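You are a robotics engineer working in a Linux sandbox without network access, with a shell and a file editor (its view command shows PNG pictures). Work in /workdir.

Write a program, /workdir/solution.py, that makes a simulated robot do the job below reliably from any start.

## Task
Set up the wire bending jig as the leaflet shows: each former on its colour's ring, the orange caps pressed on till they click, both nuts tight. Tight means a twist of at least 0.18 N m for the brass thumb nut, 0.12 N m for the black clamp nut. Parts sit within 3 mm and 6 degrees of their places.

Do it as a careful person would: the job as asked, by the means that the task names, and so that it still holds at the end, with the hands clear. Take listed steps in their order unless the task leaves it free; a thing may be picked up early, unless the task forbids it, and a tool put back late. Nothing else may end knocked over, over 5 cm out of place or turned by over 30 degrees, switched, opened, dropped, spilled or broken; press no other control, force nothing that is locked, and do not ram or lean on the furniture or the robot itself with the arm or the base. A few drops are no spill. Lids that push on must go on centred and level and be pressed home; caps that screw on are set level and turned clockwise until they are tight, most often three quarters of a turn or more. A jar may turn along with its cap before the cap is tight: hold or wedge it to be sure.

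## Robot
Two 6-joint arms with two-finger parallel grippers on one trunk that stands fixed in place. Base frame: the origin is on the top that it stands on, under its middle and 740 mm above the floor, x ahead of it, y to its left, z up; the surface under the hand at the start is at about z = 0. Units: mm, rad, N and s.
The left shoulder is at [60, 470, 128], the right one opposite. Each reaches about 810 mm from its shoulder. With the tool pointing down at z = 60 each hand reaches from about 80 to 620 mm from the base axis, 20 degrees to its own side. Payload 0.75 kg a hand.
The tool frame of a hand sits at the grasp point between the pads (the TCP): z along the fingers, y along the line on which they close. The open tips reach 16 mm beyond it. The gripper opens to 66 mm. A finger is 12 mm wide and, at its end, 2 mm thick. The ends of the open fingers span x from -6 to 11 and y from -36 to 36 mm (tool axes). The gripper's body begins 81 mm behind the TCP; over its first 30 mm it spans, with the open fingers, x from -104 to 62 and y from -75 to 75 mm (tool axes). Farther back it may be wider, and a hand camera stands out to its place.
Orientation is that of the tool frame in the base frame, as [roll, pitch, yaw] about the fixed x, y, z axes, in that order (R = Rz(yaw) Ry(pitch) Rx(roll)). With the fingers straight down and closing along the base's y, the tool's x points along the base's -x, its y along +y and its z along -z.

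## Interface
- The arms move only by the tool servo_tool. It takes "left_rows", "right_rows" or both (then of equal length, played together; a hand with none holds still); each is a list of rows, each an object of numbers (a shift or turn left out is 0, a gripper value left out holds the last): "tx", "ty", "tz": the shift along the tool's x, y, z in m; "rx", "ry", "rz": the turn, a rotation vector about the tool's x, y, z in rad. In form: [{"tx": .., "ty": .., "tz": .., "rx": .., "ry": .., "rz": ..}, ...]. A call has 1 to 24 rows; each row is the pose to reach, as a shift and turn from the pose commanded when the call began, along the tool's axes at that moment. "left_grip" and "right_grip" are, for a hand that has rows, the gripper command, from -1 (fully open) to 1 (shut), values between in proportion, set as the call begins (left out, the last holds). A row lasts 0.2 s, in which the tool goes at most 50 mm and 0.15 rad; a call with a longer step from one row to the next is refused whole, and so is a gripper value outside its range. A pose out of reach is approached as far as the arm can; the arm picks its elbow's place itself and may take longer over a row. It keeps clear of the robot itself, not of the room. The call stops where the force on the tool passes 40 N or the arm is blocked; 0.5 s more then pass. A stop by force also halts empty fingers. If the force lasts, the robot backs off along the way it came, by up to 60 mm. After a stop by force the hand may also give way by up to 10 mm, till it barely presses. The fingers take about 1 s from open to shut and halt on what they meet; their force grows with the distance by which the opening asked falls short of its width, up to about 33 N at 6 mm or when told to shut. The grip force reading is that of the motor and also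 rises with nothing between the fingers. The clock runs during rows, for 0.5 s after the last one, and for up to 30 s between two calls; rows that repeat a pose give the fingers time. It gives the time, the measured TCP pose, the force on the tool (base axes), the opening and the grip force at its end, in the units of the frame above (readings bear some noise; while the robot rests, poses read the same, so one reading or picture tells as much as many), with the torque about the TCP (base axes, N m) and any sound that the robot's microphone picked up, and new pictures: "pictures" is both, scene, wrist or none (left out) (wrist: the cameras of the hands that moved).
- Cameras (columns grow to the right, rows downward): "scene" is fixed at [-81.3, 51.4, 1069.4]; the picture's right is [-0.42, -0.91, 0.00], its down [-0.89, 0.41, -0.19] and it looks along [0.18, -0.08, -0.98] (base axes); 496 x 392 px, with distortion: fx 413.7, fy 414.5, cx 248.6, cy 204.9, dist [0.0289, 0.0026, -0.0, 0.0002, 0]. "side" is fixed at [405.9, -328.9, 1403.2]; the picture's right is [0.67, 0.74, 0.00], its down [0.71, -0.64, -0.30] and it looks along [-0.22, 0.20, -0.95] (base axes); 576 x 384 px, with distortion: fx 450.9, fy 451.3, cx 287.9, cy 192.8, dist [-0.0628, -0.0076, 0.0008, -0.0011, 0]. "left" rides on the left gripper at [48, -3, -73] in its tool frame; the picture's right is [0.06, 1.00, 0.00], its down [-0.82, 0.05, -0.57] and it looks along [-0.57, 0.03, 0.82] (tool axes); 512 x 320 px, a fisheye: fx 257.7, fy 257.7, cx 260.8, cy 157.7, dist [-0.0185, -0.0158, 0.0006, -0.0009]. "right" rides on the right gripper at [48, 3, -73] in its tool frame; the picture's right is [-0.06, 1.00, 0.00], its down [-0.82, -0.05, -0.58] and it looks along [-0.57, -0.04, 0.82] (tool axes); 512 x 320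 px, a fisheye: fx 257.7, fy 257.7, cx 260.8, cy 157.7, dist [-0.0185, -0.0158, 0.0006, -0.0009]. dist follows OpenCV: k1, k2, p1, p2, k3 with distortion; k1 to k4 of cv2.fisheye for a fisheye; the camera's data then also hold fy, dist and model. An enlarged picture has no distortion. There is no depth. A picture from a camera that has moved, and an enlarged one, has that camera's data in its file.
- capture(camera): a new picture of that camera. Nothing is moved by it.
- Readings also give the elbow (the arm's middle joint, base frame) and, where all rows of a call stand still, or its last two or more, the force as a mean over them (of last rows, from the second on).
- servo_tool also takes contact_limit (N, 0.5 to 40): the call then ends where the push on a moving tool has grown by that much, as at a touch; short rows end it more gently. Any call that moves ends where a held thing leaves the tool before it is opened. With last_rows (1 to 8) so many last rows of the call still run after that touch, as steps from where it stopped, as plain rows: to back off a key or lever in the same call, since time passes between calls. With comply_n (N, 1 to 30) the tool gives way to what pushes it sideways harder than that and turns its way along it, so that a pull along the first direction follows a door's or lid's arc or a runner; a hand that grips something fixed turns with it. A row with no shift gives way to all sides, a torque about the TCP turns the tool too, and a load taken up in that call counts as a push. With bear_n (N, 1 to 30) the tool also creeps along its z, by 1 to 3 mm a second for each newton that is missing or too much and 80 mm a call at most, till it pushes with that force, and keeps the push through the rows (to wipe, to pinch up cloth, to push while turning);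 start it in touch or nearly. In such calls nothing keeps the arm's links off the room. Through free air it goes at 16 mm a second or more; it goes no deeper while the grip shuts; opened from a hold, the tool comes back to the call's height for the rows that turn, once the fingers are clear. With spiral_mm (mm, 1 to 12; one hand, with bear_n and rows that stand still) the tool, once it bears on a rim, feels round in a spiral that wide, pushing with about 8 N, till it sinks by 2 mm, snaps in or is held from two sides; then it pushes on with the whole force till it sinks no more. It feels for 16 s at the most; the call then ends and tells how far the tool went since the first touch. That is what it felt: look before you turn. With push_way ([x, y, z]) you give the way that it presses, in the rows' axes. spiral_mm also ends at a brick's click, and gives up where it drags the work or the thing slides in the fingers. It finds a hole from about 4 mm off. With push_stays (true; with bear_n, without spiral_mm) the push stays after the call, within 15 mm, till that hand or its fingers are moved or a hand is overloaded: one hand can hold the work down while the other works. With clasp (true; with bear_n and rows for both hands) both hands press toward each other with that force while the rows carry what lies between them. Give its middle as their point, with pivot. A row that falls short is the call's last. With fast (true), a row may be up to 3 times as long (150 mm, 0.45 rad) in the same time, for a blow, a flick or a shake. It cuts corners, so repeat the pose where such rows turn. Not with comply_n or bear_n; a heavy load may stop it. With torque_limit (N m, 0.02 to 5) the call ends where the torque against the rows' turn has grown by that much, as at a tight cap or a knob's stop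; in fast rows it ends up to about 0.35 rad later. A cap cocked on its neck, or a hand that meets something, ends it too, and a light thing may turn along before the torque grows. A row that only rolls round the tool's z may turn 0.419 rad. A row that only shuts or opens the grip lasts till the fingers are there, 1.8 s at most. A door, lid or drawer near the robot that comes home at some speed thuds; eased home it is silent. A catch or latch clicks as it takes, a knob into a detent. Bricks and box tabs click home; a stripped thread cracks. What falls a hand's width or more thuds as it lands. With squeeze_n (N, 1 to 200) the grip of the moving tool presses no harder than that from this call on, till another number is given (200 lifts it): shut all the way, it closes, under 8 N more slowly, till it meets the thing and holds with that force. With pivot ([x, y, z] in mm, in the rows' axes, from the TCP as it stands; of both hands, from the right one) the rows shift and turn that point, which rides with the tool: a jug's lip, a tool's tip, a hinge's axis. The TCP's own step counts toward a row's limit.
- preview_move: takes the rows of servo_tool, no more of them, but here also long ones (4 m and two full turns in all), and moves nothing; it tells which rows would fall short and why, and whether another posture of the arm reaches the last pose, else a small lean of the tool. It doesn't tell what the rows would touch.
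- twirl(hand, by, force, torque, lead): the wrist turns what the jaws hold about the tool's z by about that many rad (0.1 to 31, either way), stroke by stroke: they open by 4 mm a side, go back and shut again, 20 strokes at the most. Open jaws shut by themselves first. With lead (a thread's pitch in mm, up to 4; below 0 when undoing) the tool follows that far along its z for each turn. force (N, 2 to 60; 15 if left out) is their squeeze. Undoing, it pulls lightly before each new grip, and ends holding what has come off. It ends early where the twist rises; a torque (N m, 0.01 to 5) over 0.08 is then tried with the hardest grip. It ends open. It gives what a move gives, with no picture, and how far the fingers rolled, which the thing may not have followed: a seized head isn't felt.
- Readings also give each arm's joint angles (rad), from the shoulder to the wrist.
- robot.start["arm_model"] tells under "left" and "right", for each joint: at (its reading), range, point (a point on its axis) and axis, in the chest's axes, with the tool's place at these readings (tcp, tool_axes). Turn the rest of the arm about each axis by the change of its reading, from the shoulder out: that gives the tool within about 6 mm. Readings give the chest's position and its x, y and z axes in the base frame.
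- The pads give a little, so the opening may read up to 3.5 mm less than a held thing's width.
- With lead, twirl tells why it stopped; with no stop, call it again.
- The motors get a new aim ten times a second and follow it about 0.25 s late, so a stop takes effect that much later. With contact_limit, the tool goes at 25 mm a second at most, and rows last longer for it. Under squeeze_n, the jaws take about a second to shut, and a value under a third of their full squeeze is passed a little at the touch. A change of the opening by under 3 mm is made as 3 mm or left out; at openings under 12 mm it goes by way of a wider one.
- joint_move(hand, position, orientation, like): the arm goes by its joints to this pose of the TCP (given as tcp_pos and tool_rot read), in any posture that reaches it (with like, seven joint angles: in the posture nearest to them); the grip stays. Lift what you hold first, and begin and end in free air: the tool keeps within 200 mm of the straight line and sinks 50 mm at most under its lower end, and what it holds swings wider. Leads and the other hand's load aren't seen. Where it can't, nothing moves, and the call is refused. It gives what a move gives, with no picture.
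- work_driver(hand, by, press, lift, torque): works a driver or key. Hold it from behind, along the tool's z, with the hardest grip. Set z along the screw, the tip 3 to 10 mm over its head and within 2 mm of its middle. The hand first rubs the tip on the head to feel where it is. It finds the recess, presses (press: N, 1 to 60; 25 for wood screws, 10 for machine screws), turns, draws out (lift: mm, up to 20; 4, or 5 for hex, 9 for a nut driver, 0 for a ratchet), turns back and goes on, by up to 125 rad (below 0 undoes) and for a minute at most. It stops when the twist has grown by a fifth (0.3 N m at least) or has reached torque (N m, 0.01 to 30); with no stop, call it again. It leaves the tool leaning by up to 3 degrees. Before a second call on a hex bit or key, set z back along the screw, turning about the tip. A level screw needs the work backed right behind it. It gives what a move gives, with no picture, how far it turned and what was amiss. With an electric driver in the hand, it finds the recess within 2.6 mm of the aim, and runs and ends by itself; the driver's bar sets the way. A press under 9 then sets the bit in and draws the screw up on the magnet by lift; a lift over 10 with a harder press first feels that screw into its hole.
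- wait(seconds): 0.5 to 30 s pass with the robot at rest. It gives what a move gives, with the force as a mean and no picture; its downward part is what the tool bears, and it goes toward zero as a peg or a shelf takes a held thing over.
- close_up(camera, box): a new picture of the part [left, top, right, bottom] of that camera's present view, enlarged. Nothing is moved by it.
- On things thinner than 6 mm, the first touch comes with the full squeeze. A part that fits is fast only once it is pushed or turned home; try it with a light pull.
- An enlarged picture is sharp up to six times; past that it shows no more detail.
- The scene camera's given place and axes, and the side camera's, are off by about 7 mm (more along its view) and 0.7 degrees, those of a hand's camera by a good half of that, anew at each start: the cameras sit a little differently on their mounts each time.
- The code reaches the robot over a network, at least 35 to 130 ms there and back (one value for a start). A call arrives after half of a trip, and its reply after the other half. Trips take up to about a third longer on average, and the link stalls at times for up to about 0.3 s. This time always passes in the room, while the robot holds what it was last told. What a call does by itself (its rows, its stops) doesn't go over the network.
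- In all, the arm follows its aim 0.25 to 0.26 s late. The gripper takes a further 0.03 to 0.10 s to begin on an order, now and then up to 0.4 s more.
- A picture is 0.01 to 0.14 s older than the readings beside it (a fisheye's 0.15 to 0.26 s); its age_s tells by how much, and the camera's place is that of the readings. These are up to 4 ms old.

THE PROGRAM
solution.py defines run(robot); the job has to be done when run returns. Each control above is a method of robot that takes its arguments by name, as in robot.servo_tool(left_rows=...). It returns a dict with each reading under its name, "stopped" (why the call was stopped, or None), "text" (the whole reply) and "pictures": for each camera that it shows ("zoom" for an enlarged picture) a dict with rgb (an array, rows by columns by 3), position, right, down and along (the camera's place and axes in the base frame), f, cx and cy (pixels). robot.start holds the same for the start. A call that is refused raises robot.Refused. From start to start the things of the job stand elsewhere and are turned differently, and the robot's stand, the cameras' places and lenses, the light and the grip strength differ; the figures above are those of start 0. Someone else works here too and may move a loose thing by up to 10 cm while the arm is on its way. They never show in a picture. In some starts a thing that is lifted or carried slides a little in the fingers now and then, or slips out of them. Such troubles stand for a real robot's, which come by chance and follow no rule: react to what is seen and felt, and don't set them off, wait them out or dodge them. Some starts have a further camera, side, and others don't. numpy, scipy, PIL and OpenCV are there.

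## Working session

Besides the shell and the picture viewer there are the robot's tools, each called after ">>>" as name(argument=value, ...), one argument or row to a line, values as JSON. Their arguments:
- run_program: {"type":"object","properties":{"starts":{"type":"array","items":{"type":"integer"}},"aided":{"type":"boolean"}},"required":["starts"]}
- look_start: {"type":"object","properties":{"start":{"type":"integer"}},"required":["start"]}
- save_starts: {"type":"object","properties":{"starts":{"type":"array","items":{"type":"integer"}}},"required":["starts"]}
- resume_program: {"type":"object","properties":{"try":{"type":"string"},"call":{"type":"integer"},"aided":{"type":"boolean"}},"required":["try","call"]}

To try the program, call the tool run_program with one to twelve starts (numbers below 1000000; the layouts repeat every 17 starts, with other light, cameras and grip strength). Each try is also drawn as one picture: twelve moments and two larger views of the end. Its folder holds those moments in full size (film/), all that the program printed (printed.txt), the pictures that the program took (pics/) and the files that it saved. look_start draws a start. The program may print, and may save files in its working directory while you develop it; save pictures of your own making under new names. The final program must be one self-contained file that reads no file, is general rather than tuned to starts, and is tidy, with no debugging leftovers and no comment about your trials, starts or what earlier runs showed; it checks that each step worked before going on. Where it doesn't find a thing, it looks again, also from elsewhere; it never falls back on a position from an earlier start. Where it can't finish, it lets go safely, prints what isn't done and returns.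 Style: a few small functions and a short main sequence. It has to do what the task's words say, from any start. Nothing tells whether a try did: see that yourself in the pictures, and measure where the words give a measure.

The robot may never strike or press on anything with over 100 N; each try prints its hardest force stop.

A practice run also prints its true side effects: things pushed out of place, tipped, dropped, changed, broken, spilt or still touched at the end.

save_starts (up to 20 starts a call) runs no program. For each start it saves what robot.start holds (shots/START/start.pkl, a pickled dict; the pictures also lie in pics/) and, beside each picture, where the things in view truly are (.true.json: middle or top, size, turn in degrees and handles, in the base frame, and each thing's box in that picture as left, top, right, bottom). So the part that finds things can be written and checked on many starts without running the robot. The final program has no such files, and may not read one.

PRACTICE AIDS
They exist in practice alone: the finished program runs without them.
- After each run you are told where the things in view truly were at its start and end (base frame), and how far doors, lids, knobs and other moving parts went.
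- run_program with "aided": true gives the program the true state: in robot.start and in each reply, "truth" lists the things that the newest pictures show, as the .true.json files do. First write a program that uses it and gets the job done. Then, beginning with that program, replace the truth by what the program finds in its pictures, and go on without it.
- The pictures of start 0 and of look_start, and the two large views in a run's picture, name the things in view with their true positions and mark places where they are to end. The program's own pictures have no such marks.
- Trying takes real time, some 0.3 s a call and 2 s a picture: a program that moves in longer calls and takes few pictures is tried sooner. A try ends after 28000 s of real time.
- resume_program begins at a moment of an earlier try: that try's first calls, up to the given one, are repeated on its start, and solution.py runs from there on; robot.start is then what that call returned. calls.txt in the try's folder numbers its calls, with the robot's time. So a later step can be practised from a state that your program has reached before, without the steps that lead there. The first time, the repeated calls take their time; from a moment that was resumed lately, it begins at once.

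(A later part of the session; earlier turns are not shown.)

```bash
cd /workdir; cat src/c_parts.py src/d_arm.py
```

```text
# ---------------------------------------------------------------- finding parts

SMOOTH, CREASE, GROOVE, HOLE, OUTLINE = range(5)
EDGE_WORTH = np.array([0, 0.7, 0.6, 1.0, 1.0])
ANY, GREY = (-99, 999), (-1, 0.14)
BLACK, TABLE_COLOUR = (ANY, GREY, (-1, 0.42)), ((115, 180), (0.12, 0.4), ANY)


def ring(radius, z, first, second, out, sort, count):
    """Edge points round the axis. The two faces' normals and the way out are given as (outward, upward)."""
    return [(radius * way + z * Z, np.cross(Z, way), *(r * way + up * Z for r, up in (first, second, out)), sort)
            for way in heading(np.arange(count) * 2 * np.pi / count)]


def turned(profile, holes, bevel, groove=0.0):
    """The edges of a round part, from its profile going up and its holes' rims, all as (radius, z)."""
    corners = np.array([(0, profile[0][1]), *profile, (0, profile[-1][1])], float)
    normals = unit(np.diff(corners, axis=0))[:, ::-1] * [1, -1]
    edges = [edge for r, z in holes for edge in ring(r, z, (0, z), (0, z), (-1, 0), HOLE, 16)]
    for corner, below, above in zip(profile, normals, normals[1:]):
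        out, sort = below + above, CREASE if below @ above < 0.72 else SMOOTH
        edges += ring(*(corner - bevel * (1 - below @ above) * out), below, above, out, sort, 32)
    radius, ways = corners[:, 0].max(), heading(np.arange(33) * np.pi / 16)
    low, high = corners[corners[:, 0] == radius, 1]
    edges += [(radius * unit(a + b) + z * Z, Z, a, b, a + b, SMOOTH)
              for a, b in zip(ways, ways[1:]) for z in np.linspace(low + 1.5, high - 1.5, 6) if abs(z) >= groove]
    for z in (groove, -groove) if groove else ():
        edges += ring(radius, z, (1, 0), (1, 0), (0, -z), GROOVE, 20)
    return [np.array(column) for column in zip(*edges)]


def slotted(half, bevel=0.3):
    """The edges of a block with a slot in its top."""
    edges = []
    for (a, b, along), s, t in product(((X, Y, Z), (Y, Z, X), (Z, X, Y)), (1, -1), (1, -1)):
        edges += [((s * a + t * b + f * along) * (half - bevel), along, s * a, t * b, s * a + t * b, CREASE)
                  for f in np.linspace(-0.8, 0.8, 2 * round(along @ half / 4))]
    for s, t, f in product((1, -1), (1, -1), np.linspace(0.2, 0.85, 4)):
        edges.append((s * X + (t * Y + f * Z) * half, Z, t * Y, t * Y, -s * X, HOLE))
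        edges.append((s * X + (t * f * Y + Z) * half, Y, Z, Z, -s * X, HOLE))
    return [np.array(column) for column in zip(*edges)]


@dataclass(eq=False)
class Kind:
    """A sort of part. Its frame lies in its middle, with z pointing up once it is in place.

    It is laid out on one side of the plate. Level is how high it sits over the sheet, pin the top of what takes it.
    """
    name: str
    side: int
    colour: tuple
    edges: list
    seats: list
    level: float
    pin: float

    @cached_property
    def half(self):
        return self.edges[0].max(0)

    def seated(self, seat):
        return frame([*seat, SHEET + 0.6 + self.level + self.half[2]])

    def width(self, holds):
        """Its width between the fingers."""
        return 2 * (self.half[abs(holds[..., :3, 1]).argmax(-1)])


def former(colour, radius, hue, saturation):
    return Kind(colour + " former", -1, (hue, (saturation, 2), ANY),
                turned([(radius, -10), (radius, 10)], [(3.2, 10), (4.8, -10)], 0.25), [RINGS[colour][:2]], 0, 16)


CLAMP_NUT = Kind("black clamp nut", -1, BLACK,
                 turned([(8, -7.5), (12.1, -5), (12.1, 7.5)], [(3.2, 7.5), (3.2, -7.5)], 0), [STUD], 6, 21)
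GUIDE = Kind("slotted wire guide", -1, BLACK, slotted(np.array([13, 7, 16])), [SOCKET], 0, 9)
ROLLER = Kind("steel roller", 1, (ANY, GREY, ANY),
              turned([(12.4, -7), (13, -6), (13, 6), (12.4, 7)], [(5.25, 7), (5.25, -7)], 0, 2), AXLES, 0, 23)
CAP = Kind("orange axle cap", 1, ((10, 39), (0.55, 2), ANY),
           turned([(8.9, -7.5), (8.9, 4.1), (4.4, 7.5)], [(3.2, -6.8)], 0.2), AXLES, 15, 23)
FORMERS = [former("purple", 9.5, (250, 295), 0.25), former("blue", 12.5, (210, 246), 0.3),
           former("green", 15.5, (118, 155), 0.37), former("yellow", 19, (43, 66), 0.45), former("red", 23, (-12, 13), 0.35)]
SPOOL = Kind("gold wire spool", 1, (ANY, GREY, (0.25, 2)),
             turned([(27, -15), (27, 15)], [(4.5, 15), (4.5, -15)], 0, 12.5), [SPINDLE], 0, 54)
DISC = Kind("brown brake disc", 1, ((8, 29), (0.22, 0.66), ANY),
            turned([(17, -5), (17, 5)], [(4.5, 5), (4.5, -5)], 0), [SPINDLE], 30, 54)
THUMB_NUT = Kind("brass thumb nut", 1, ((31, 75), (0.48, 2), ANY),
                 turned([(9, -7.5), (14.6, -3), (14.6, 7.5)], [(4.15, 7.5), (4.15, -7.5)], 0), [SPINDLE], 40, 54)
NUTS = {CLAMP_NUT: 0.12, THUMB_NUT: 0.18}
KINDS = [CLAMP_NUT, GUIDE, ROLLER, CAP, *FORMERS, SPOOL, DISC, THUMB_NUT]


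@dataclass(eq=False)
class Part:
    kind: Kind
    pose: np.ndarray
    score: float = 0.0
    inspected: bool = False
    placed: bool = False

    @property
    def place(self):
        return self.pose[:3, 3]

    @property
    def points(self):
        return apply(self.pose, self.kind.edges[0])


def seek_edges(kind, shot, image, poses, reach):
    """For each pose and edge point: its response to a move, how far off its edge is seen, how clearly, and its worth."""
    points, tangents, first, second, outs, sorts = kind.edges
    sight = apply(inv(poses), shot.pose[None, :3, 3]) - points
    facing, also = dot(sight, first) > 0, dot(sight, second) > 0
    sorts = np.where(facing != also, OUTLINE, sorts * facing * ((sorts != GROOVE) | (reach < 2.2)))
    which, edge = np.nonzero(sorts)
    sight, sort = unit(sight[which, edge]), sorts[which, edge]
    normals = np.cross(sight, tangents[edge])
    squareness = np.minimum(4 * np.minimum(dot(sight, first[edge]), dot(sight, second[edge])), 1)
    worth = EDGE_WORTH[sort] * norm(normals, axis=1) * np.where(sort == OUTLINE, 1, squareness)
    normals = unit(normals * dot(normals, outs[edge])[:, None])
    levers, normals = rotate(poses[which], np.stack([points[edge], normals], 1)).swapaxes(0, 1)
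    pixels, beside = shot.project(poses[which, :3, 3] + levers + np.array([0 * normals, normals]))
    offsets = np.linspace(-1.35, 1.35, 23) * reach
    values = sample(image, pixels[:, None] + offsets[:, None] * (beside - pixels)[:, None])
    inner, outer, within, beyond = values[:, 1:-3, :3], values[:, 3:-1, :3], values[:, :-4, 3], values[:, 4:, 3]
    change = (outer - inner) / ((outer + inner) @ np.float32([0.015] * 3) + 0.02)[..., None]
    sort, grey = sort[:, None], kind.colour[1] == GREY
    contrast = abs(change) @ np.float32([1 / 3] * 3)
    fitting = within * np.where(sort == OUTLINE, 1 - (0.15 if grey else 0.7) * beyond, np.where(sort == CREASE, beyond, 1))
    found = np.zeros(sorts.shape + (9,))
    found[which, edge] = np.c_[normals, np.cross(levers, normals), np.transpose(peaks(fitting * contrast / (1 + contrast) / (1 + 0.4 * (offsets[2:-2] / reach) ** 2), offsets[2:-2])),
                               worth * shot.shows(pixels)]
    return found


def fit(kind, shots, poses, stages, spread, slack, lenience=0.0):
    """Draws guessed poses onto a part's edges, keeping fewer at each stage. Returns the poses and scores, best first.

    A guess may be off by spread (three shifts, three turns), and each picture by slack against the others.
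    """
    images = [np.dstack([shot.smooth, np.maximum(shot.likeness(kind.colour), lenience) * shot.clear]) for shot in shots]
    prior = np.diag(np.r_[spread, [slack] * 3 * len(shots)] ** -2.0)
    moved = np.zeros((len(poses), len(prior)))
    for reach, keep in stages:
        shifts = moved[:, 6:].reshape(len(poses), -1, 3).swapaxes(0, 1)
        found = np.stack([seek_edges(kind, shot, image, frame(shift) @ poses, reach)
                          for shot, image, shift in zip(shots, images, shifts)], 1)
        own = (np.eye(len(shots))[:, None, :, None] * found[..., None, :3]).reshape(found.shape[:3] + (-1,))
        found = np.concatenate([found[..., 6:], found[..., :6], own], -1).reshape(len(poses), -1, 3 + len(prior))
        found = np.take_along_axis(found, np.argsort(-found[..., 2:3], 1)[:, :(found[..., 2] > 0).sum(1).max() + 1], 1)
        misses, clearness, worth, slopes = found[..., 0], found[..., 1], found[..., 2], found[..., 3:]
        step, _ = robust_step(slopes, misses, reach * np.array([1.5, 0.8, 0.5, 0.35]), prior, -moved, worth * (clearness * 3 / reach) ** 2)
        near = np.exp(-((dot(slopes, step[:, None]) - misses) / (0.3 * reach)) ** 2)
        scores = dot(worth, clearness * near) / np.sqrt(60 * len(shots) * (worth.sum(1) + 5))
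        poses = frame(poses[:, :3, 3] + step[:, :3], (turn(step[:, 3:6]) @ poses)[:, :3, :3])
        best = np.argsort(-scores)[:keep]
        poses, scores, moved = poses[best], scores[best], (moved + step)[best]
    return poses, scores


def depth(kind, poses):
    """How far the part reaches down from its middle."""
    return -(poses[..., 2, :3] @ kind.edges[0].T).min(-1)


def attitudes(kind, tilts):
    """Ways in which a part may be turned, about 30 degrees apart."""
    leans = [tilt * way for tilt in np.radians(tilts) for way in heading(np.arange(0, 6.2, 0.55 / max(np.sin(tilt), 0.01)))]
    spins = np.arange(0, np.pi, np.pi / 6 if kind is GUIDE else np.pi)
    return (turn(leans)[:, None] @ turn(np.outer(spins, Z))).reshape(-1, 4, 4)


def guesses(kind, place, turns, grounds):
    """Poses in which a part may lie about there, on ground of one of these heights."""
    upright = turns[turns[:, 2, 2] > 0.99]
    poses = np.concatenate([turns, *(frame(5 * way) @ upright for way in heading(np.arange(5) * 1.26))])
    poses = frame([*place[:2], 0] + depth(kind, poses)[:, None] * Z) @ poses
    return np.concatenate([frame(height * Z) @ poses for height in grounds])


def glimpse(kind, shots, place, grounds):
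    """The rough pose of a part that may lie about there, and how well it matches these wide views."""
    rim = place + norm(kind.half) * heading(np.arange(6) * 1.05)
    shots = sorted(shots, key=lambda shot: norm(shot.pose[:3, 3] - place) - 40 * shot.shows(shot.project(rim)).sum())
    shots = [shot for shot in shots if shot.shows(shot.project(place))][:3] or shots[:1]
    turns = attitudes(kind, (0, 30, 90, 180) if kind is CAP else (0, 30, 90))
    poses, scores = fit(kind, shots, guesses(kind, place, turns, grounds), ((6, 16), (4.5, 6), (3.5, 3), (3, 1)), [6, 6, 4, 0.3, 0.3, 0.3], 1.2)
    return poses[0], scores[0]


def locate(kind, shots, place, grounds):
    """The pose of a part that lies about there, and how well it matches these close views."""
    turns, spread = attitudes(kind, range(0, 181, 30)), np.array([10, 10, 10, 1, 1, 1])
    poses, _ = fit(kind, shots, guesses(kind, place, turns, grounds), ((7, 40), (5, 20), (3.5, 10), (2.5, 5)), spread / 2, 0.7)
    poses = np.concatenate([poses, frame(poses[0, :3, 3]) @ turns])
    poses, _ = fit(kind, shots, poses, ((3.5, 30), (2.5, 12), (2, 4)), spread / 5, 0.7)
    flipped = frame(np.outer([-3, 0, 3], Z)) @ turn(np.pi * X)
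    poses = np.concatenate([poses, poses[0] @ flipped])
    poses, scores = fit(kind, shots, poses, ((2, 7), (1.5, 7), (1.2, 7)), spread / 5, 0.7)
    reversible = kind in (ROLLER, SPOOL, DISC) and poses[0, 2, 2] < 0
    return poses[0] @ turn(np.pi * X * reversible), scores[0]


def likely_places(kind, shots, grid, free, bare):
    """Where on the free ground a patch of the part's colour and size shows; for a roller, its dark hole."""
    grid = grid + (19 if kind is ROLLER else 5 + 1.4 * kind.half[2]) * Z
    if kind.colour[1] != GREY:
        view, seen = from_above(shots, [shot.likeness(kind.colour) for shot in shots], grid)
    elif kind is SPOOL:
        view, seen = from_above(shots, [np.log(shot.smooth.min(2) + 0.1) for shot in shots], grid)
    else:
        view, seen = from_above(shots, [-np.log(shot.hsv[2] + 0.1) for shot in shots], grid)
    if kind.colour == BLACK:
        view += 0.5 * bare * from_above(shots, [1 - shot.likeness(TABLE_COLOUR) for shot in shots], grid * [1, 1, 0] + 12 * Z)[0]
    weight, size = 1.0 * (seen & free), (5 if kind is ROLLER else kind.half[0]) / (grid[1, 0, 0] - grid[0, 0, 0])
    patch = ndimage.gaussian_filter(view * weight, size / 2) / (ndimage.gaussian_filter(weight, size / 2) + 1e-6)
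    patch = np.where(weight, patch, np.median(patch[weight > 0]))
    around = [ndimage.shift(patch, 1.8 * size * way[:2], order=0, mode="nearest") for way in heading(np.arange(16) * np.pi / 8)]
    salience = (patch - np.percentile(around, 80, axis=0)) * weight
    tops = (salience == ndimage.maximum_filter(salience, 9)) & (salience > 0.1)
    return grid[tops][np.argsort(-salience[tops])[:9]]

# ---------------------------------------------------------------- the arms

JOINT_LOW = np.array([-2.2, -0.8, 0.2, -2.2, 0.35, -2.95])
JOINT_HIGH = np.array([2.2, 1.36, 2.8, 2.2, 2.12, 2.95])
FRICTION = np.array([5.3, 8.8, 6.2, 1.6, 1.5, 4.1]) / 1000
ERROR_SPREAD = np.r_[[0.05] * 6, 0.03, 0.03, 0.02, 0.02, 25, 25, 8, 0.015, 0.015, 0.05, [0.7] * 3, [0.005] * 3]
UNMODELLED = np.diag(np.repeat([0.45, 0.0025], 3) ** 2)
OPEN = 66.0


class Arm:
    """One arm with its camera. Its joints are reckoned from the tool's pose as the motors read it."""

    def __init__(self, robot, name):
        self.robot, self.name, self.side = robot, name, 1 if name == "left" else -1
        model = robot.start["arm_model"][name]
        links = np.array([*np.array(model["point"])[[1, 3, 5]], model["tcp"]])
        self.shoulder = links[0] + robot.start["chest position"]
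        self.lengths = norm(np.diff(links, axis=0), axis=1)
        self.base = frame(self.shoulder)
        self.errors, self.views, self.rest = np.zeros(len(ERROR_SPREAD)), [], np.zeros(6)
        self.white, self.heard = np.ones(3), ""
        self.read(robot.start)
        self.aim = self.joints
        camera = robot.start["pictures"][name]
        axes = Rotation.from_matrix(np.c_[camera["right"], camera["down"], camera["along"]]).as_matrix()
        self.mount = inv(self.forward(self.joints)) @ frame(camera["position"] - self.shoulder, axes)

    def read(self, reply):
        axes = Rotation.from_euler("xyz", reply[self.name + "_tool_rot"]).as_matrix()
        self.joints = self.backward(frame(reply[self.name + "_tcp_pos"] - self.shoulder, axes))
        self.gap, self.reply = reply[self.name + "_finger_gap"], reply
        self.heard += reply.get("heard", "")
        return reply

    def elbow_and_wrist(self, q):
        out, upper, fore = heading(q[..., 0]), q[..., 1:2], q[..., 1:2] + q[..., 2:3]
        elbow = self.lengths[0] * (out * np.sin(upper) + Z * np.cos(upper))
        return elbow, elbow + self.lengths[1] * (out * np.sin(fore) + Z * np.cos(fore))

    def forward(self, q):
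        """The tool's pose from the shoulder, for an arm without errors."""
        pose = frame(self.elbow_and_wrist(q)[1]) @ turn(q[..., :1] * Z) @ turn((q[..., 1:2] + q[..., 2:3]) * Y)
        return pose @ turn(q[..., 3:4] * Z) @ turn(q[..., 4:5] * Y) @ turn(q[..., 5:] * Z) @ frame(self.lengths[2] * Z)

    def backward(self, pose):
        upper, fore, hand = self.lengths
        wrist = pose[..., :3, 3] - hand * pose[..., :3, 2]
        swing = np.arctan2(wrist[..., 1], wrist[..., 0])
        bend = np.arccos(np.clip((dot(wrist, wrist) - upper ** 2 - fore ** 2) / (2 * upper * fore), -1, 1))
        lean = angle(wrist, Z) - np.arctan2(fore * np.sin(bend), upper + fore * np.cos(bend))
        r = turn(-(lean + bend)[..., None] * Y) @ turn(-swing[..., None] * Z) @ pose
        return np.stack([swing, lean, bend, np.arctan2(r[..., 1, 2], r[..., 0, 2]), angle(r[..., :3, 2], Z),
                         np.arctan2(r[..., 2, 1], -r[..., 2, 0])], -1)

    def bent(self, q, errors):
        """What the joints are truly off by: their offsets and their sag under the arm's weight."""
        upper, fore = np.sin(q[..., 1]), np.sin(q[..., 1] + q[..., 2])
        pitch = np.cos(q[..., 1] + q[..., 2]) * np.sin(q[..., 4]) + fore * np.cos(q[..., 3]) * np.cos(q[..., 4])
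        load = np.stack([upper + 0.55 * fore, fore, -fore * np.sin(q[..., 3]) * np.sin(q[..., 4]), pitch], -1)
        return errors[..., :6] + (errors[..., 6:10] * load) @ np.eye(6)[1:5]

    def modelled(self, q, errors):
        arm = self.forward(q + self.bent(q, errors))
        return self.base @ to_pose(errors[..., 10:16]) @ arm @ to_pose(errors[..., 16:])

    def unexplained(self, q):
        """What the model missed at the latest view of the plate; it fades away from that posture."""
        near = np.exp(-(norm(q - self.views[-1][0], axis=-1) / 0.5) ** 4) if self.views else 0 * q[..., 0]
        return to_pose(near[..., None] * self.rest)

    def pose_at(self, q):
        return self.modelled(q, self.errors) @ self.unexplained(q)

    @property
    def pose(self):
        return self.pose_at(self.joints)

    def joints_for(self, pose):
        target = inv(self.base @ to_pose(self.errors[10:16])) @ pose
        q = self.backward(target)
        for _ in range(2):
            q = self.backward(target @ inv(to_pose(self.errors[16:]) @ self.unexplained(q))) - self.bent(q, self.errors)
        q[..., 5] = (q[..., 5] + np.pi) % (2 * np.pi) - np.pi
        return q

    @property
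    def foot(self):
        return apply(self.base, self.errors[10:13])

    def bearing(self, place):
        return np.arctan2(place[1] - self.foot[1], place[0] - self.foot[0])

    def learn(self, pose, covariance):
        """Fits the arm's errors anew, now that the tool has been seen at this pose."""
        self.views.append((self.joints, pose, inv(np.linalg.cholesky(covariance + UNMODELLED))))
        q, seen, weights = map(np.array, zip(*self.views[:12], *self.views[12:][-40:]))
        nudges = np.vstack([0 * ERROR_SPREAD, 1e-3 * np.diag(ERROR_SPREAD)])
        for _ in range(3 if len(q) < 6 else 1):
            misses = to_step(inv(self.modelled(q, (self.errors + nudges)[:, None])) @ seen)
            misses = (weights @ misses[..., None]).reshape(len(nudges), -1)
            step, _ = robust_step((misses[0] - misses[1:]).T / 1e-3, misses[0], (1e3, 6, 6), np.eye(len(ERROR_SPREAD)),
                                  -self.errors / ERROR_SPREAD)
            self.errors = self.errors + step * ERROR_SPREAD
        miss = to_step(inv(self.modelled(self.joints, self.errors)) @ pose)
        self.rest = UNMODELLED @ np.linalg.solve(covariance + UNMODELLED, miss)

    def look(self, place=None, width=0.0):
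        """The camera's whole view, or an enlarged one that is about that wide around a place."""
        if place is None:
            data = self.robot.capture(camera=self.name)["pictures"][self.name]
        else:
            whole = Shot(self.robot.start["pictures"][self.name], self.pose, self.mount, self.gap, self.white)
            half = int(np.clip(whole.data["f"] * np.arctan(width / 2 / norm(place - whole.pose[:3, 3])), 28, 158))
            u, v = np.clip(whole.project(place), half, np.array(whole.rgb.shape[1::-1]) - half).astype(int).tolist()
            data = self.robot.close_up(camera=self.name, box=[u - half, v - half, u + half, v + half])["pictures"]["zoom"]
        return Shot(data, self.pose, self.mount, self.gap, self.white)

    def rows(self, postures):
        steps = to_step(inv(self.forward(self.aim)) @ self.forward(np.array(postures))) / np.repeat([1000, 1], 3)
        return {self.name + "_rows": [dict(zip(("tx", "ty", "tz", "rx", "ry", "rz"), step)) for step in steps.tolist()]}

    def play(self, path, gap=None):
        """Commands a run of joint postures, one a row."""
        grip = {} if gap is None else {self.name + "_grip": float(np.clip(1 - 2 * gap / OPEN, -1, 1))}
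        for postures in np.array_split(path, -(-len(path) // 24)):
            stopped = self.read(self.robot.servo_tool(**self.rows(postures), **grip))["stopped"]
            self.aim = self.joints if stopped else postures[-1]
            if stopped:
                raise Setback(f"the {self.name} arm was {stopped}")

    def paced(self, corners, speed):
        """Rows along a line of postures, eased in and out, at about that many mm a row."""
        fine = np.vstack([along_line(np.array(corners), np.arange(6) / 6), corners[-1]])
        poses = self.forward(fine)
        steps = to_step(inv(poses[:-1]) @ poses[1:])
        run = np.r_[0, np.cumsum(np.maximum(norm(steps[:, :3], axis=1) / speed, norm(steps[:, 3:], axis=1) / 0.14))]
        pace = np.r_[0.5, np.ones(max(int(np.ceil(run[-1] - 1)), 0)), 0.5]
        return [np.array([np.interp(s, run, joint) for joint in fine.T]) for s in np.cumsum(pace) / pace.sum() * run[-1]]

    def follow(self, corners, speed, gap=None):
        """Moves along a line of postures, leading each joint by its friction so that it ends on its aim."""
        path = np.array(self.paced([self.joints, *corners], speed))
        led = path + FRICTION * np.clip(np.diff([self.joints, *path], axis=0) / 0.001, -1, 1)
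        self.play([*led, led[-1], led[-1], path[-1]], gap)

    def anchor(self):
        """In free air, takes what the joints lag behind their aim for an offset of the command."""
        self.aim = self.joints - np.clip(0.7 * (self.joints - self.aim), -0.004, 0.004)

    def line(self, pose, speed=14.0):
        """Moves the tool straight to a pose; where it is held up, it pushes with about 1 N for each mm."""
        start = self.pose
        steps = np.outer(np.arange(1, 5) / 4, to_step(inv(start) @ pose))
        self.follow(self.joints_for(start @ to_pose(steps)), speed)

    def route(self, pose, height):
        """The postures on the way to a pose, at no less than this height."""
        ends = np.array([self.pose, pose])
        ends[:, 2, 3] = np.maximum(ends[:, 2, 3], height)
        way = self.pose_at(np.linspace(*self.joints_for(ends), 22))
        way[:, 2, 3] = np.linspace(*ends[:, 2, 3], 22)
        return self.joints_for(way)

    def allows(self, above, pose):
        """Whether the robot lets the tool come down to these two poses, near as they may be to its own body."""
        postures = [*self.route(above, 150)[::3], *self.joints_for(np.array([above, pose]))]
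        short = self.robot.preview_move(**self.rows(postures)).get(self.name + " hand would fall short", "")
        return all(int(row) < len(postures) - 1 for row in re.findall(r"\d+", short.split("(")[0]))

    def miss(self, pose):
        """How far the fingertips are from where this pose has them."""
        return apply(self.pose, TIP) - apply(pose, TIP)

    def settle(self, pose, tolerance):
        """Works the tool onto a pose against the joints' friction. Returns whether it got near."""
        for _ in range(6):
            if norm(self.miss(pose) * [1, 1, 0.5]) < tolerance or norm(self.miss(pose)) > 5:
                break
            self.anchor()
            self.line(pose)
        return norm(self.miss(pose)) < 3

    def grip(self, gap):
        self.play([self.joints] * 4, gap)
```

```bash
cd /workdir; cat src/e_plan.py src/f_start.py
```

```text
# ---------------------------------------------------------------- planning

ROOMY, SPARE = 30.0, 10.0
PINCH = TIP - 5 * Z
HAND_BODY = np.array([(x, side * y, z) for side in (1, -1) for x, y, z in (
    (34, 80, -76), (-34, 80, -76), (34, 80, -105), (-34, 80, -105), (69, 20, -70), (69, 20, -98), (-62, 25, -97),
    (-115, 25, -99), (-117, 25, -143), (45, 45, -200), (-45, 45, -200))])
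FINGER_BODY = np.array([(x, y, -up) for up in (0, 6, 13, 22, 34, 50, 66) for x, y in (
    (5 + 0.34 * up, 0.05 * up), (-5 - 0.34 * up, 0.05 * up), (0, 1.5 + 0.38 * up),
    (5 + 0.23 * up, 1.5 + 0.38 * up), (-5 - 0.23 * up, 1.5 + 0.38 * up))])
ELBOW_BODY = np.array([(-85, 45, 0), (-85, -45, 0)])


def hand_points(poses, gaps):
    fingers = both_fingers(FINGER_BODY, np.reshape(gaps, (-1, 1, 1)))
    return np.hstack([apply(poses, body) for body in (HAND_BODY, *fingers)])


def own_room(arm, q, gaps):
    """About how far the hand keeps from the zone round its arm's foot that the robot keeps it out of."""
    return norm((hand_points(arm.forward(q), gaps) + 72 * Z) * [1, 1, 1.6], axis=-1).min(1) - 116


def post(place, radius, top):
    return frame([place[0], place[1], 0]), np.array([radius, radius, top]), radius


def fixtures(arms):
    """What stands fixed round the plate, as blocks: a pose, half the size, and the rounding of the upright edges."""
    blocks = [(np.eye(4), np.array([2000, 2000, 0]), 0), (np.eye(4), np.array([*SHEET_HALF + 3, SHEET]), 0),
              (frame([*SOCKET, 0]), np.array([16, 10, SHEET + 9]), 0), post(SPINDLE, 4, SHEET + 54),
              post(STUD, 3, SHEET + 21), post((arms[0].foot + arms[1].foot) / 2, 48, 1000),
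              (frame([485, 0, 0]), np.array([100, 1000, 1000]), 0)]
    blocks += [post(place, 3, SHEET + 16) for place in RINGS.values()] + [post(place, 4, SHEET + 23) for place in AXLES]
    for arm in arms:
        blocks += [(frame(arm.foot * [1, 1, 0]) @ turn(k * np.pi / 4 * Z), np.array([100, 41.5, 10]), 0) for k in range(4)]
        blocks += [post(arm.foot, 68, 190), (frame([0, 720 * arm.side, 0]), np.array([1000, 100, 1000]), 0)]
    return blocks


def distance(points, blocks):
    """How far each point keeps from the blocks, up to ROOMY. Height above a block counts threefold."""
    flat = points.reshape(-1, 3)
    columns, nearest = np.ascontiguousarray(flat.T), np.full(len(flat), ROOMY)
    for pose, half, rounding in blocks:
        reach = abs(pose[:3, :3]) @ (half + [ROOMY, ROOMY, ROOMY / 3])
        near = np.flatnonzero((abs(columns - pose[:3, 3:]) < reach[:, None]).all(0))
        out = abs(apply(inv(pose), flat[near])) - half + [rounding, rounding, 0]
        beside = norm(np.maximum(out[:, :2], 0), axis=1) + np.minimum(out[:, :2].max(1), 0) - rounding
        nearest[near] = np.minimum(nearest[near], np.maximum(beside, 3 * out[:, 2]))
    return nearest.reshape(points.shape[:-1])


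@dataclass
class Bench:
    """What is known of the workplace."""
    arms: list
    fixed: list = field(default_factory=list)
    mats: dict = field(default_factory=dict)
    parts: list = field(default_factory=list)
    hints: list = field(default_factory=list)

    def blocks(self, without=()):
        return self.fixed + list(self.mats.values()) + [
            (part.pose, part.kind.half, part.kind.half[0] * (part.kind is not GUIDE))
            for part in self.parts if part not in without]

    def ground(self, places):
        """The height of the table, mat or plate at each place; infinite where something taller stands."""
        levels = np.array([0, MAT_HEIGHT, SHEET, np.inf])
        return levels[sum(distance(places * [1, 1, 0] + (z + 1) * Z, self.blocks(self.parts)) < 0 for z in levels[:3])]

    def grounds(self, place):
        """The heights on which a part near this place may rest."""
        return np.unique(np.minimum(self.ground(place + 16 * heading(np.arange(8) * np.pi / 4)), SHEET))

    def room(self, arm, poses, gaps, without=()):
        """How far the hand and the elbow keep from everything at each of these tool poses."""
        q = arm.joints_for(poses)
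        elbows = frame(arm.elbow_and_wrist(q)[0]) @ turn(q[:, :1] * Z)
        points = np.hstack([hand_points(poses, gaps), apply(arm.base @ elbows, ELBOW_BODY)])
        return distance(points, self.blocks(without)).min(1)

    def strain(self, arm, poses, widths=OPEN - SPARE, without=()):
        """How awkward each tool pose is; infinite where it is out of reach or collides."""
        flat = poses.reshape(-1, 4, 4)
        lean, strain = angle(flat[:, :3, 2], -Z), np.full(len(flat), np.inf)
        usable = np.flatnonzero(lean < max(1.0, lean.min() + 1e-6))
        q = arm.joints_for(flat[usable])
        play = np.minimum(q - JOINT_LOW, JOINT_HIGH - q)
        usable, q, play = (column[play.min(1) > 0] for column in (usable, q, play))
        if len(usable):
            widths = np.broadcast_to(widths, poses.shape[:-2]).ravel()[usable]
            room = np.min([self.room(arm, flat[usable], widths + spare, without) for spare in (2, SPARE)], 0)
            own = own_room(arm, q, widths + SPARE)
            crowding = 8 * np.exp(-room / 2) + 0.5 * np.exp(-room / 12) + 3 * np.exp(-own / 9)
            posture = 1.5 * lean[usable] ** 2 + np.exp(-play / 0.2).sum(1)
            strain[usable] = np.where((room > -1) & (own > -20), crowding + posture, np.inf)
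        return strain.reshape(poses.shape[:-2])

    def move(self, arm, pose, gap=None):
        """Takes the tool to a pose by the lowest way that keeps the hand and its load clear."""
        routes, rooms = [arm.route(pose, height) for height in (80, 100, 120, 150, 190, 240)], []
        for route, poses in zip(routes, map(arm.pose_at, routes)):
            load = distance(poses[:, :3, 3] - 36 * Z, self.blocks()).min() - ROOMY
            rooms.append(min(self.room(arm, poses, OPEN).min() - 12, own_room(arm, route, OPEN).min() - 15, load))
        arm.follow([*routes[np.argmax(rooms)], arm.joints_for(pose)], 36.0, gap)
        arm.anchor()


def likenesses(kind):
    """The turns that leave a part looking the same."""
    return spin(circle(2 if kind is GUIDE else 36))


@lru_cache
def holds_of(kind):
    """The ways to pinch a part, as tool poses in its frame, and how unsure each one is."""
    holds, doubts = [], []
    pitches, best = circle(36), {CLAMP_NUT: 2, THUMB_NUT: 2.5, SPOOL: -6, GUIDE: 1}.get(kind, 8 - kind.half[2])
    for closing, height in product([0 * Z, Z, X] if kind is GUIDE else [0 * Z], (-3, 0, 3)):
        for deeper in (0, 3):
            holds += list(frame((best + height) * Z) @ turn(closing * np.pi / 2) @ spin(np.pi + pitches, Y) @ frame(deeper * Z - PINCH * [kind not in NUTS, 1, 1]))
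            doubts += [0.25 * abs(height) + 0.1 * deeper] * len(pitches)
    return np.array(holds), np.array(doubts)


@dataclass
class Journey:
    """The ways to get a part to its seat: straight there, or by putting it down and taking it anew."""
    bench: Bench
    part: Part
    seat: tuple

    def to_seat(self, arm, holds):
        """The poses in which the part may go onto its seat, and the strain of each with each hold."""
        kind = self.part.kind
        slant = angle(holds[:, :3, 2], -Z) / (0.06 if kind in NUTS else 0.55)
        goals, steep = kind.seated(self.seat) @ likenesses(kind), holds[slant < 1]
        strain = np.full((len(goals), len(holds)), np.inf)
        if len(steep):
            lifts = frame(np.outer([0, kind.pin - kind.level + 15], Z))[:, None, None]
            strain[:, slant < 1] = self.bench.strain(arm, lifts @ goals[:, None] @ steep, kind.width(steep), [self.part]).max(0)
        return goals, strain + 4 * slant ** 2

    @cached_property
    def rests(self):
        """Poses on free ground in which the part can be put down, upright or on its side, each both ways round."""
        bench, part = self.bench, self.part
        grid = table_grid((-135, -400), (150, 401), 15, 0).reshape(-1, 3)
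        heights = bench.ground(grid[:, None] + (norm(part.kind.half) + 8) * heading(circle(8)))
        level = (heights == heights[:, :1]).all(1) & (heights[:, 0] < SHEET)
        grid = grid[level] + heights[level, :1] * Z
        rooms = distance(grid[:, None] + 11 * Z + 40 * heading(circle(8)), bench.blocks([part])).mean(1)
        rooms += 2 * distance(grid + 10 * Z, bench.blocks([part]))
        reaches = np.array([norm((grid - arm.foot)[:, :2], axis=1) for arm in bench.arms])
        handy = 0.1 * abs(reaches.min(0) - 330) + 0.03 * norm(grid - part.place, axis=1)
        spots = grid[[np.argmax(rooms - handy), np.argmax(rooms - 0.3 * reaches.max(0))]]
        turns = np.concatenate([spin(circle(12)), spin(circle(12)) @ turn(np.pi / 2 * (X if part.kind is GUIDE else Y))])
        rests = np.concatenate([frame(spot + depth(part.kind, turns)[:, None] * Z) @ turns for spot in spots])
        return rests[:, None] @ spin(circle(2))

    def to_rest(self, arm, holds):
        return self.bench.strain(arm, self.rests[:, :, None] @ holds, self.part.kind.width(holds), [self.part])

    @cached_property
    def onward(self):
        """For each resting place, the least strain of getting the part from there to its seat."""
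        holds, doubts = holds_of(self.part.kind)
        seating = np.array([self.to_seat(arm, holds)[1].min(0) for arm in self.bench.arms])
        resting = np.array([self.to_rest(arm, holds).min(1) for arm in self.bench.arms])
        onward = np.full(len(self.rests), np.inf)
        for _ in range(3):
            held = np.minimum(seating, (resting + onward[:, None]).min(1))
            onward = 3 + (resting + held[:, None] + doubts).min((0, 2))
        return onward

    def options(self, starts):
        """For each start of (arm, holds, strain so far): where the part may go, and the strain with each hold."""
        direct = [self.to_seat(arm, holds) for arm, holds, _ in starts]
        least = min((strain + so_far).min() for (_, strain), (_, _, so_far) in zip(direct, starts))
        if least < 5 + min(np.min(so_far) for _, _, so_far in starts):
            return direct
        return [(np.vstack([goals, *self.rests]), np.vstack([strain, *self.to_rest(arm, holds) + self.onward[:, None, None]]))
                for (goals, strain), (arm, holds, _) in zip(direct, starts)]

    def grasps(self, failed):
        """The arms, holds and poses of the part for picking it up, best first and unlike the failed tool poses."""
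        kind, arms, (holds, doubts) = self.part.kind, self.bench.arms, holds_of(self.part.kind)
        poses = self.part.pose @ likenesses(kind)
        tools = poses[:, None] @ holds
        for tool in failed:
            doubts = doubts + 2 * np.exp(-3 * ((tools - tool)[..., :3, :3] ** 2).sum((-1, -2)))
        starts = [(arm, holds, self.bench.strain(arm, tools, kind.width(holds), [self.part]) + doubts) for arm in arms]
        options = self.options([(arm, holds, strain.min(0)) for arm, _, strain in starts])
        totals = np.array([strain + onward.min(0) for (_, _, strain), (_, onward) in zip(starts, options)])
        best = np.argsort(totals, None)[:min(np.isfinite(totals).sum(), 150)]
        return [(arms[a], holds[h], poses[p]) for a, p, h in zip(*np.unravel_index(best, totals.shape))]

    def goal(self, arm, hold):
        """Where to put the part, held so."""
        (goals, strain), = self.options([(arm, hold[None], 0)])
        if np.isinf(strain.min()):
            raise Setback(f"the {self.part.kind.name} cannot be put down as it is held")
        return goals[strain.argmin()]

# ---------------------------------------------------------------- getting to know the bench

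def park(bench, arm):
    pose = downward(apply(arm.base, np.array([250, -30 * arm.side, 60])), 0.0)
    if norm((arm.pose - pose)[:3, 3]) > 40:
        bench.move(arm, pose, OPEN)


def take_turn(bench, arm):
    """Gets the other arm out of this one's way."""
    park(bench, bench.arms[arm is bench.arms[0]])
    return arm


def find_plate(bench, arm):
    """Ties the arm's frame to the plate, looking from several places if need be."""
    for x, y in ((290, 70), (250, 150), (330, 0), (220, 20)):
        bench.move(arm, downward([x, arm.side * y - 40, 200], -0.3 * arm.side, 0.3), OPEN)
        shot = arm.look()
        plate = spot_plate(shot)
        shot.pose = inv(plate) @ shot.pose
        covariance = track_plate(shot, (25, 25, 15, 15, 8, 4, 3, 2, 2), 30)
        if covariance is not None:
            arm.base, arm.white = inv(plate) @ arm.base, sheet_colour(shot)
            arm.learn(shot.tool, covariance)
            return
    raise Setback("the jig plate was not found")


def find_mount(bench, arm):
    """Measures how the camera sits on the hand, with the white sheet behind the fingertips."""
    for x, y in ((-35, 50), (-45, 20), (-25, 70)):
        bench.move(arm, downward([x, arm.side * y, 120], 0.0), 56)
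        shots = [arm.look(apply(arm.pose, TIP), 90)]
        arm.grip(24)
        shots.append(arm.look(apply(arm.pose, TIP), 90))
        mount = fit_mount(shots)
        if mount is not None:
            arm.views = [(q, pose @ arm.mount @ inv(mount), weights) for q, pose, weights in arm.views]
            arm.mount = mount
            return
    raise Setback(f"the {arm.name} fingertips were not seen")


def calibrate(bench, arm):
    """Shows the arm the plate from many postures, so that it learns its errors."""
    find_plate(bench, arm)
    find_mount(bench, arm)
    shots = []
    for x, y, z, yaw, pitch, roll in ((-20, 90, 115, 0, 0, 0), (-20, 100, 125, 0.1, 0.45, 0), (-20, 110, 120, 0.7, -0.3, 0.3),
                                      (-20, 110, 125, 1.5, 0, -0.4), (10, 110, 125, 2.7, 0, 0), (0, 200, 130, 1.6, 0.35, 0),
                                      (0, 290, 170, 1.5, 0, 0), (90, 330, 130, 1.8, 0, 0)):
        bench.move(arm, downward([x, arm.side * y, z], -arm.side * yaw, pitch, arm.side * roll), OPEN)
        shot = arm.look()
        covariance = track_plate(shot, (20, 12, 8, 4, 3, 2, 2)[2 * (len(shots) > 2):], 10)
        if covariance is not None:
            arm.learn(shot.tool, covariance)
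            shots.append(shot)
    if len(shots) < 5:
        raise Setback(f"the {arm.name} camera saw too little of the plate")
    return shots


def spot_off_table(shots, low, high, height, half):
    """The pose of a rectangle of this size that lies on the green table."""
    grid = table_grid(low, high, 2, height)
    return spot(from_above(shots, [0.5 - shot.likeness(TABLE_COLOUR) for shot in shots], grid)[0], grid, half, range(-14, 15))


def get_to_know(bench):
    """Calibrates both arms and notes what stands fixed, the leaning leaflet included."""
    shots = [shot for arm in bench.arms for shot in calibrate(bench, take_turn(bench, arm))]
    foot = spot_off_table(shots, (110, -320), (290, 320), 0, (10, 210))
    leaflet = foot @ frame(-10 * X) @ turn(0.5 * Y) @ frame([100, 0, 150]), np.array([100, 215, 160]), 0
    bench.fixed = [*fixtures(bench.arms), leaflet]
```

```bash
cd /workdir; cat src/g_find.py src/h_job.py; ls dev; cat dev/x.py
```

```text
# ---------------------------------------------------------------- searching the bench

def viewpoints(bench, arm, place, ahead, height, yaws=circle(24)):
    """Tool poses that have a place that far ahead of them, and the strain of each."""
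    poses = downward([*place[:2], height] - ahead * heading(yaws), yaws)
    return poses, bench.strain(arm, poses) + 0.2 * norm(arm.joints_for(poses) - arm.joints, axis=1)


def nearest_arm(bench, place):
    return take_turn(bench, min(bench.arms, key=lambda arm: norm(arm.foot[:2] - place[:2])))


def overlap(a, b):
    return norm((a.place - b.place)[:2]) < 0.75 * (a.kind.half[:2].min() + b.kind.half[:2].min())


def sightings(bench, shots, low, high, kinds):
    """All that looks like a loose part in this area, best first."""
    grid = table_grid(low, high, 2.5, 0)
    ground = bench.ground(grid)
    free = ndimage.binary_erosion(np.isfinite(ground), iterations=2, border_value=1)
    seen = [Part(kind, *glimpse(kind, shots, place, bench.grounds(place))) for kind in kinds
            for place in likely_places(kind, shots, grid, free, ndimage.binary_erosion(ground == 0))]
    return sorted((part for part in seen if part.score > 0.12), key=lambda part: -part.score)


def survey(bench, places):
    """Looks down at these places and renews what is known of the loose parts round them."""
    shots = []
    for place in places:
        arm = nearest_arm(bench, place)
        poses, strain = viewpoints(bench, arm, place, 25, 150)
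        if np.isfinite(strain.min()):
            bench.move(arm, poses[strain.argmin()], OPEN)
            shots.append(arm.look())
    low, high = places.min(0)[:2] - 100, places.max(0)[:2] + 100
    if arm.side not in bench.mats:
        bench.mats[arm.side] = spot_off_table(shots, low + 80, high - 80, MAT_HEIGHT, MAT_HALF), np.array([*MAT_HALF, MAT_HEIGHT]), 0
    bench.parts = [part for part in bench.parts if part.placed or norm((places - part.place)[:, :2], axis=1).min() > 80]
    bench.hints = []
    missing = {kind: len(kind.seats) - sum(part.kind is kind for part in bench.parts) for kind in KINDS}
    for part in sightings(bench, shots, low, high, [kind for kind in KINDS if missing[kind] > 0 and kind.side in bench.mats]):
        if not any(overlap(part, other) for other in bench.parts + bench.hints):
            (bench.parts if missing[part.kind] > 0 else bench.hints).append(part)
            missing[part.kind] -= 1


def rows_of(xs, ys):
    """Places on a grid, in a to-and-fro order."""
    return np.array([(x, y, 0.0) for k, y in enumerate(ys) for x in xs[::(-1) ** k]])


def search_areas(bench, kind, last):
    """Ever wider sets of places to look at, beginning near where the part was last."""
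    side = kind.side
    if last is not None:
        yield last * [1, 1, 0] + rows_of((-55, 55), (-55, 55))
    yield rows_of((-45, 45, 135), side * np.array([215, 320, 425]))
    yield rows_of((-140, -45, 45, 135), side * np.array([110, 0, -110]))
    yield np.vstack([rows_of((-145,), side * np.array([215, 320])), rows_of((0, 115, 230), [530 * side]),
                     rows_of((230,), side * np.array([420, 310]))])
    yield rows_of((-45, 45, 135), side * np.array([-215, -320, -425]))


def inspect(bench, part):
    """Looks closely at a sighted part from two sides. Returns the part that is truly there, or None."""
    arm, shots = nearest_arm(bench, part.place), []

    def look_from(pose):
        bench.move(arm, pose, OPEN)
        shots.append(arm.look(part.place, 2 * norm(part.kind.half) + 45))

    poses, strain = viewpoints(bench, arm, part.place, 45, 80)
    rolls = arm.joints_for(poses)[:, 5]
    pairs = 1.2 * strain[:, None] + strain + 3 * (abs(rolls[:, None] - rolls) - 1.8) ** 2
    if np.isinf(pairs.min()):
        return None
    for k in np.unravel_index(pairs.argmin(), pairs.shape):
        look_from(poses[k])
    rivals = [kind for kind in (CLAMP_NUT, GUIDE) if part.kind.colour == BLACK] or [part.kind]
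    found = max((Part(kind, *locate(kind, shots, part.place, bench.grounds(part.place)), True) for kind in rivals),
                key=lambda part: part.score)
    return found if found.score > 0.26 else None


def find(bench, kind, last):
    """A loose part of this kind, measured afresh."""
    areas = None
    while True:
        known = [part for part in bench.parts + bench.hints if not part.placed
                 and (part.kind is kind or part.kind.colour == kind.colour and not part.inspected)]
        if not known:
            areas = areas or search_areas(bench, kind, last)
            places = next(areas, None)
            if places is None:
                raise Setback(f"no {kind.name} was found")
            survey(bench, places)
            continue
        part = max(known, key=lambda part: part.score + (part.kind is kind))
        found = inspect(bench, part)
        (bench.parts if part in bench.parts else bench.hints).remove(part)
        if found:
            bench.parts = [other for other in bench.parts if other.placed or not overlap(found, other)] + [found]
            if found.kind is kind:
                return found
        last = part.place if last is None else last


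# ---------------------------------------------------------------- handling

FINE = ((4, 12), (2.5, 6), (1.8, 3), (1.2, 1), (0.9, 1), (0.7, 1))
PECKS = 0.6 * np.sqrt(np.arange(9))[:, None] * heading(2.4 * np.arange(9))


def resight(arm, part, spread):
    """The part's pose as the arm sees it from where it is, and how well it matches."""
    shot = arm.look(part.place, 2 * norm(part.kind.half) + 30)
    (pose,), (score,) = fit(part.kind, [shot], part.pose[None], FINE[:4], [*spread, 0.003, 0.003, 0.03], 0.01, 0.2)
    return pose, score


def approach(bench, journey, failed):
    """Brings open fingers over the part, for the best grasp that the robot allows. Returns the arm and the hold."""
    part = journey.part
    for i,(arm, hold, pose) in enumerate(journey.grasps(failed)):
        above, gap = pose @ hold @ frame(-(part.kind.half[2] + 18) * Z), part.kind.width(hold) + SPARE
        if abs(arm.gap - gap) > 3:
            arm.grip(gap)
        if arm.allows(above, pose @ hold):
            D('grasp',i,arm.name,'strain',bench.strain(arm,(pose@hold)[None],gap-SPARE,[part])[0],'lean',np.degrees(angle((pose@hold)[:3,2],-Z)),'slant',np.degrees(angle(hold[:3,2],-Z)),'own',own_room(arm,arm.joints_for(pose@hold)[None],gap)[0])
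            bench.move(take_turn(bench, arm), above)
            part.pose = pose
            return arm, hold
    raise Setback(f"no way was found to take the {part.kind.name}")


def pick_up(bench, arm, part, hold):
    """Closes the fingers on the part and lifts it."""
    pose, score = resight(arm, part, (3, 3, 1.5))
    D('pregrasp',score,(pose-part.pose)[:3,3])
    if score < 0.18:
        raise Setback(f"the {part.kind.name} is no longer where it was")
    part.pose = pose
    arm.line(pose @ hold, 9)
    if not arm.settle(pose @ hold, 0.9):
        raise Setback(f"the fingers did not get round the {part.kind.name}")
    arm.grip(0)
    D('gripped',arm.gap,part.kind.width(hold),S(inv(pose@hold)@arm.pose))
    if not -4.5 < arm.gap - part.kind.width(hold) < 2.5:
        raise Setback(f"the fingers missed the {part.kind.name}")
    arm.line(frame(30 * Z) @ arm.pose)


def measure_hold(arm, kind, hold):
    """How the part truly sits in the fingers: about as before, unless it shows clearly to have slid."""
    held = inv(hold)
    shot = arm.look(apply(arm.pose, held[:3, 3]), 2 * norm(kind.half) + 25)
    shot.pose = shot.mount
    slips = np.array([frame(PINCH + [x, 0, z]) @ turn(tilt * Y) @ frame(-PINCH)
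                      for x, z, tilt in product((0, -4, 4), (0, -4, 4), (0, -0.3, 0.3))])
    (firm,), (score,) = fit(kind, [shot], held[None], FINE[1:], [1, 0.3, 1, 0.004, 0.004, 0.004], 0.01, 0.4)
    (slid,), (rival,) = fit(kind, [shot], slips @ held, FINE, [3, 0.3, 3, 0.01, 0.2, 0.01], 0.01, 0.4)
    D('hold',score,(firm-held)[:3,3],'slid',rival,(slid-held)[:3,3],S(slid@hold)[4]); LOG.put('held',(LOG.k,kind.name,slid if rival > 1.15 * score else firm,held))
    if max(score, rival) < 0.1:
        raise Setback(f"the {kind.name} was not seen in the fingers")
    return inv(slid if rival > 1.15 * score else firm)


def sight_plate(bench, arm, held):
    """Has the arm learn from a view of the plate where it is now."""
    shot = arm.look()
    covariance = track_plate(shot, (6, 4, 3, 2, 2), 1.5, shot.covered([part.points for part in (*bench.parts, held)]))
    if covariance is not None:
        arm.learn(shot.tool, covariance)


def sink(arm, target):
    """Lowers the tool in short steps till it has this pose or is held up. Returns the height that is left."""
    height, before = arm.miss(target)[2], np.inf
    while 1 < height < before - 1.5:
        arm.line(frame(max(height - 6, -1.5) * Z) @ target, 4)
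        height, before = arm.miss(target)[2], height
        D('  sink',arm.miss(target),arm.reply[arm.name+'_ft_force'],arm.gap)
    return height


def thread(arm, target):
    """Feels the part down its pin, trying a little to the side wherever it meets a rim."""
    for shift, next_shift in zip(PECKS, PECKS[1:]):
        height = sink(arm, frame(shift) @ target)
        if height < 4:
            return
        arm.line(frame(shift + (height + 3) * Z) @ target)
        arm.settle(frame(next_shift + (height + 2.5) * Z) @ target, 0.45)
    raise Setback("it would not go down")


def press(arm, target):
    """Pushes a cap on till it clicks."""
    for depth in (3, 6, 9, 12, 15):
        if "snap" not in arm.heard:
            arm.line(frame(-depth * Z) @ target, 4)
            D('  press',depth,arm.miss(target),arm.reply[arm.name+'_ft_force'])
    if "snap" not in arm.heard:
        raise Setback("the cap did not click")


def screw(arm, part, hold):
    kind=part.kind; goal=part.pose
    sink(arm, goal @ hold)
    arm.grip(0)
    arm.look(goal[:3,3],70)
    for i in range(8):
        r=arm.read(arm.robot.twirl(hand=arm.name,by=12.6,force=15,torque=1.4*NUTS[kind],lead=1.25)); arm.aim=arm.joints
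        D('twirled',(arm.pose-goal@hold)[:3,3],arm.gap,arm.joints,arm.reply[arm.name+'_moment'])
        part.pose=frame((arm.pose-goal@hold)[2,3]*Z)@goal
        p,s=resight(arm,part,(1,1,5)); D('nut at',(p-goal)[:3,3],s)
        if 'twist' in r['text'] and i>0: break
    part.pose=goal


def let_go(arm):
    arm.grip(min(arm.gap + SPARE + 2, OPEN))
    arm.line(frame(35 * Z) @ arm.pose)


def deliver(bench, journey, arm, hold):
    """Carries the part to its seat, or to where it is to be taken anew, and sets it down."""
    part, kind = journey.part, journey.part.kind
    hold = measure_hold(arm, kind, hold)
    goal = journey.goal(arm, hold)
    seats = np.allclose(goal[:2, 3], journey.seat)
    D('goal',goal[:3,3],goal[:3,2],'lean',np.degrees(angle((goal@hold)[:3,2],-Z)),'strain',bench.strain(arm,(goal@hold)[None],kind.width(hold),[part])[0])
    hover = frame((kind.pin - kind.level + 3 if seats else 5) * Z) @ goal
    bench.move(arm, frame(7 * Z) @ hover @ hold)
    hold = measure_hold(arm, kind, hold)
    if seats:
        sight_plate(bench, arm, Part(kind, arm.pose @ inv(hold)))
    arm.line(hover @ hold, 4)
    n=LOG.n
    arm.settle(hover @ hold, 0.45 if seats else 2)
    D('hover',arm.miss(hover@hold),LOG.n-n)
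    part.pose, arm.heard = goal, ""
    if not seats:
        sink(arm, goal @ hold)
    elif kind in NUTS:
        screw(arm, part, hold)
    else:
        thread(arm, goal @ hold)
        if kind is CAP:
            press(arm, goal @ hold)
    let_go(arm)
    pose, score = resight(arm, part, (1, 1, 3))
    D('after',score,(pose-goal)[:3,3]); TRUE(part)
    part.placed = seats


def fit_part(bench, kind, seat):
    last, failed = None, []
    for _ in range(5):
        arm = None
        try:
            part = find(bench, kind, last); TRUE(part)
            last, journey = part.place, Journey(bench, part, seat)
            arm, hold = approach(bench, journey, failed)
            failed.append(arm.pose)
            pick_up(bench, arm, part, hold)
            deliver(bench, journey, arm, hold)
            failed.pop()
            if part.placed:
                return
        except Setback as setback:
            D('SETBACK',setback); print(kind.name,str(setback)[:60])
            if arm:
                last = arm.pose[:3, 3]
                let_go(arm)
            if len(failed)>1 or not arm: return


def run(robot):
    bench = Bench([Arm(robot, "left"), Arm(robot, "right")])
    get_to_know(bench)
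    for kind in ORDER:
        for seat in kind.seats:
            robot.tag=kind.name; D('=====',kind.name)
            fit_part(bench, kind, seat)
    for arm in bench.arms:
        park(bench, arm)
ORDER=KINDS
an1.py
an10.py
an11.py
an12.py
an13.py
an14.py
an15.py
an16.py
an2.py
an3.py
an4.py
an5.py
an6.py
an7.py
an8.py
an9.py
cal.pkl
exp_collect.py
exp_prev.py
explib.py
fing.py
fits.pkl
hook.py
hook2.py
lib.py
logs.py
m1.png
m2.png
m3.png
mkset.py
o5.txt
plate.png
platemap.py
plot.py
pm2.py
set
show.py
t1.py
t10.py
t11.py
t12.py
t13.py
t14.py
t2.py
t3.py
t4.py
t5.py
t6.py
t7.py
t8.py
t9.py
track.py
truth.py
v.png
v2.png
vh.py
vw.py
x.py
ORDER=[CLAMP_NUT,SPOOL,DISC,THUMB_NUT]
```

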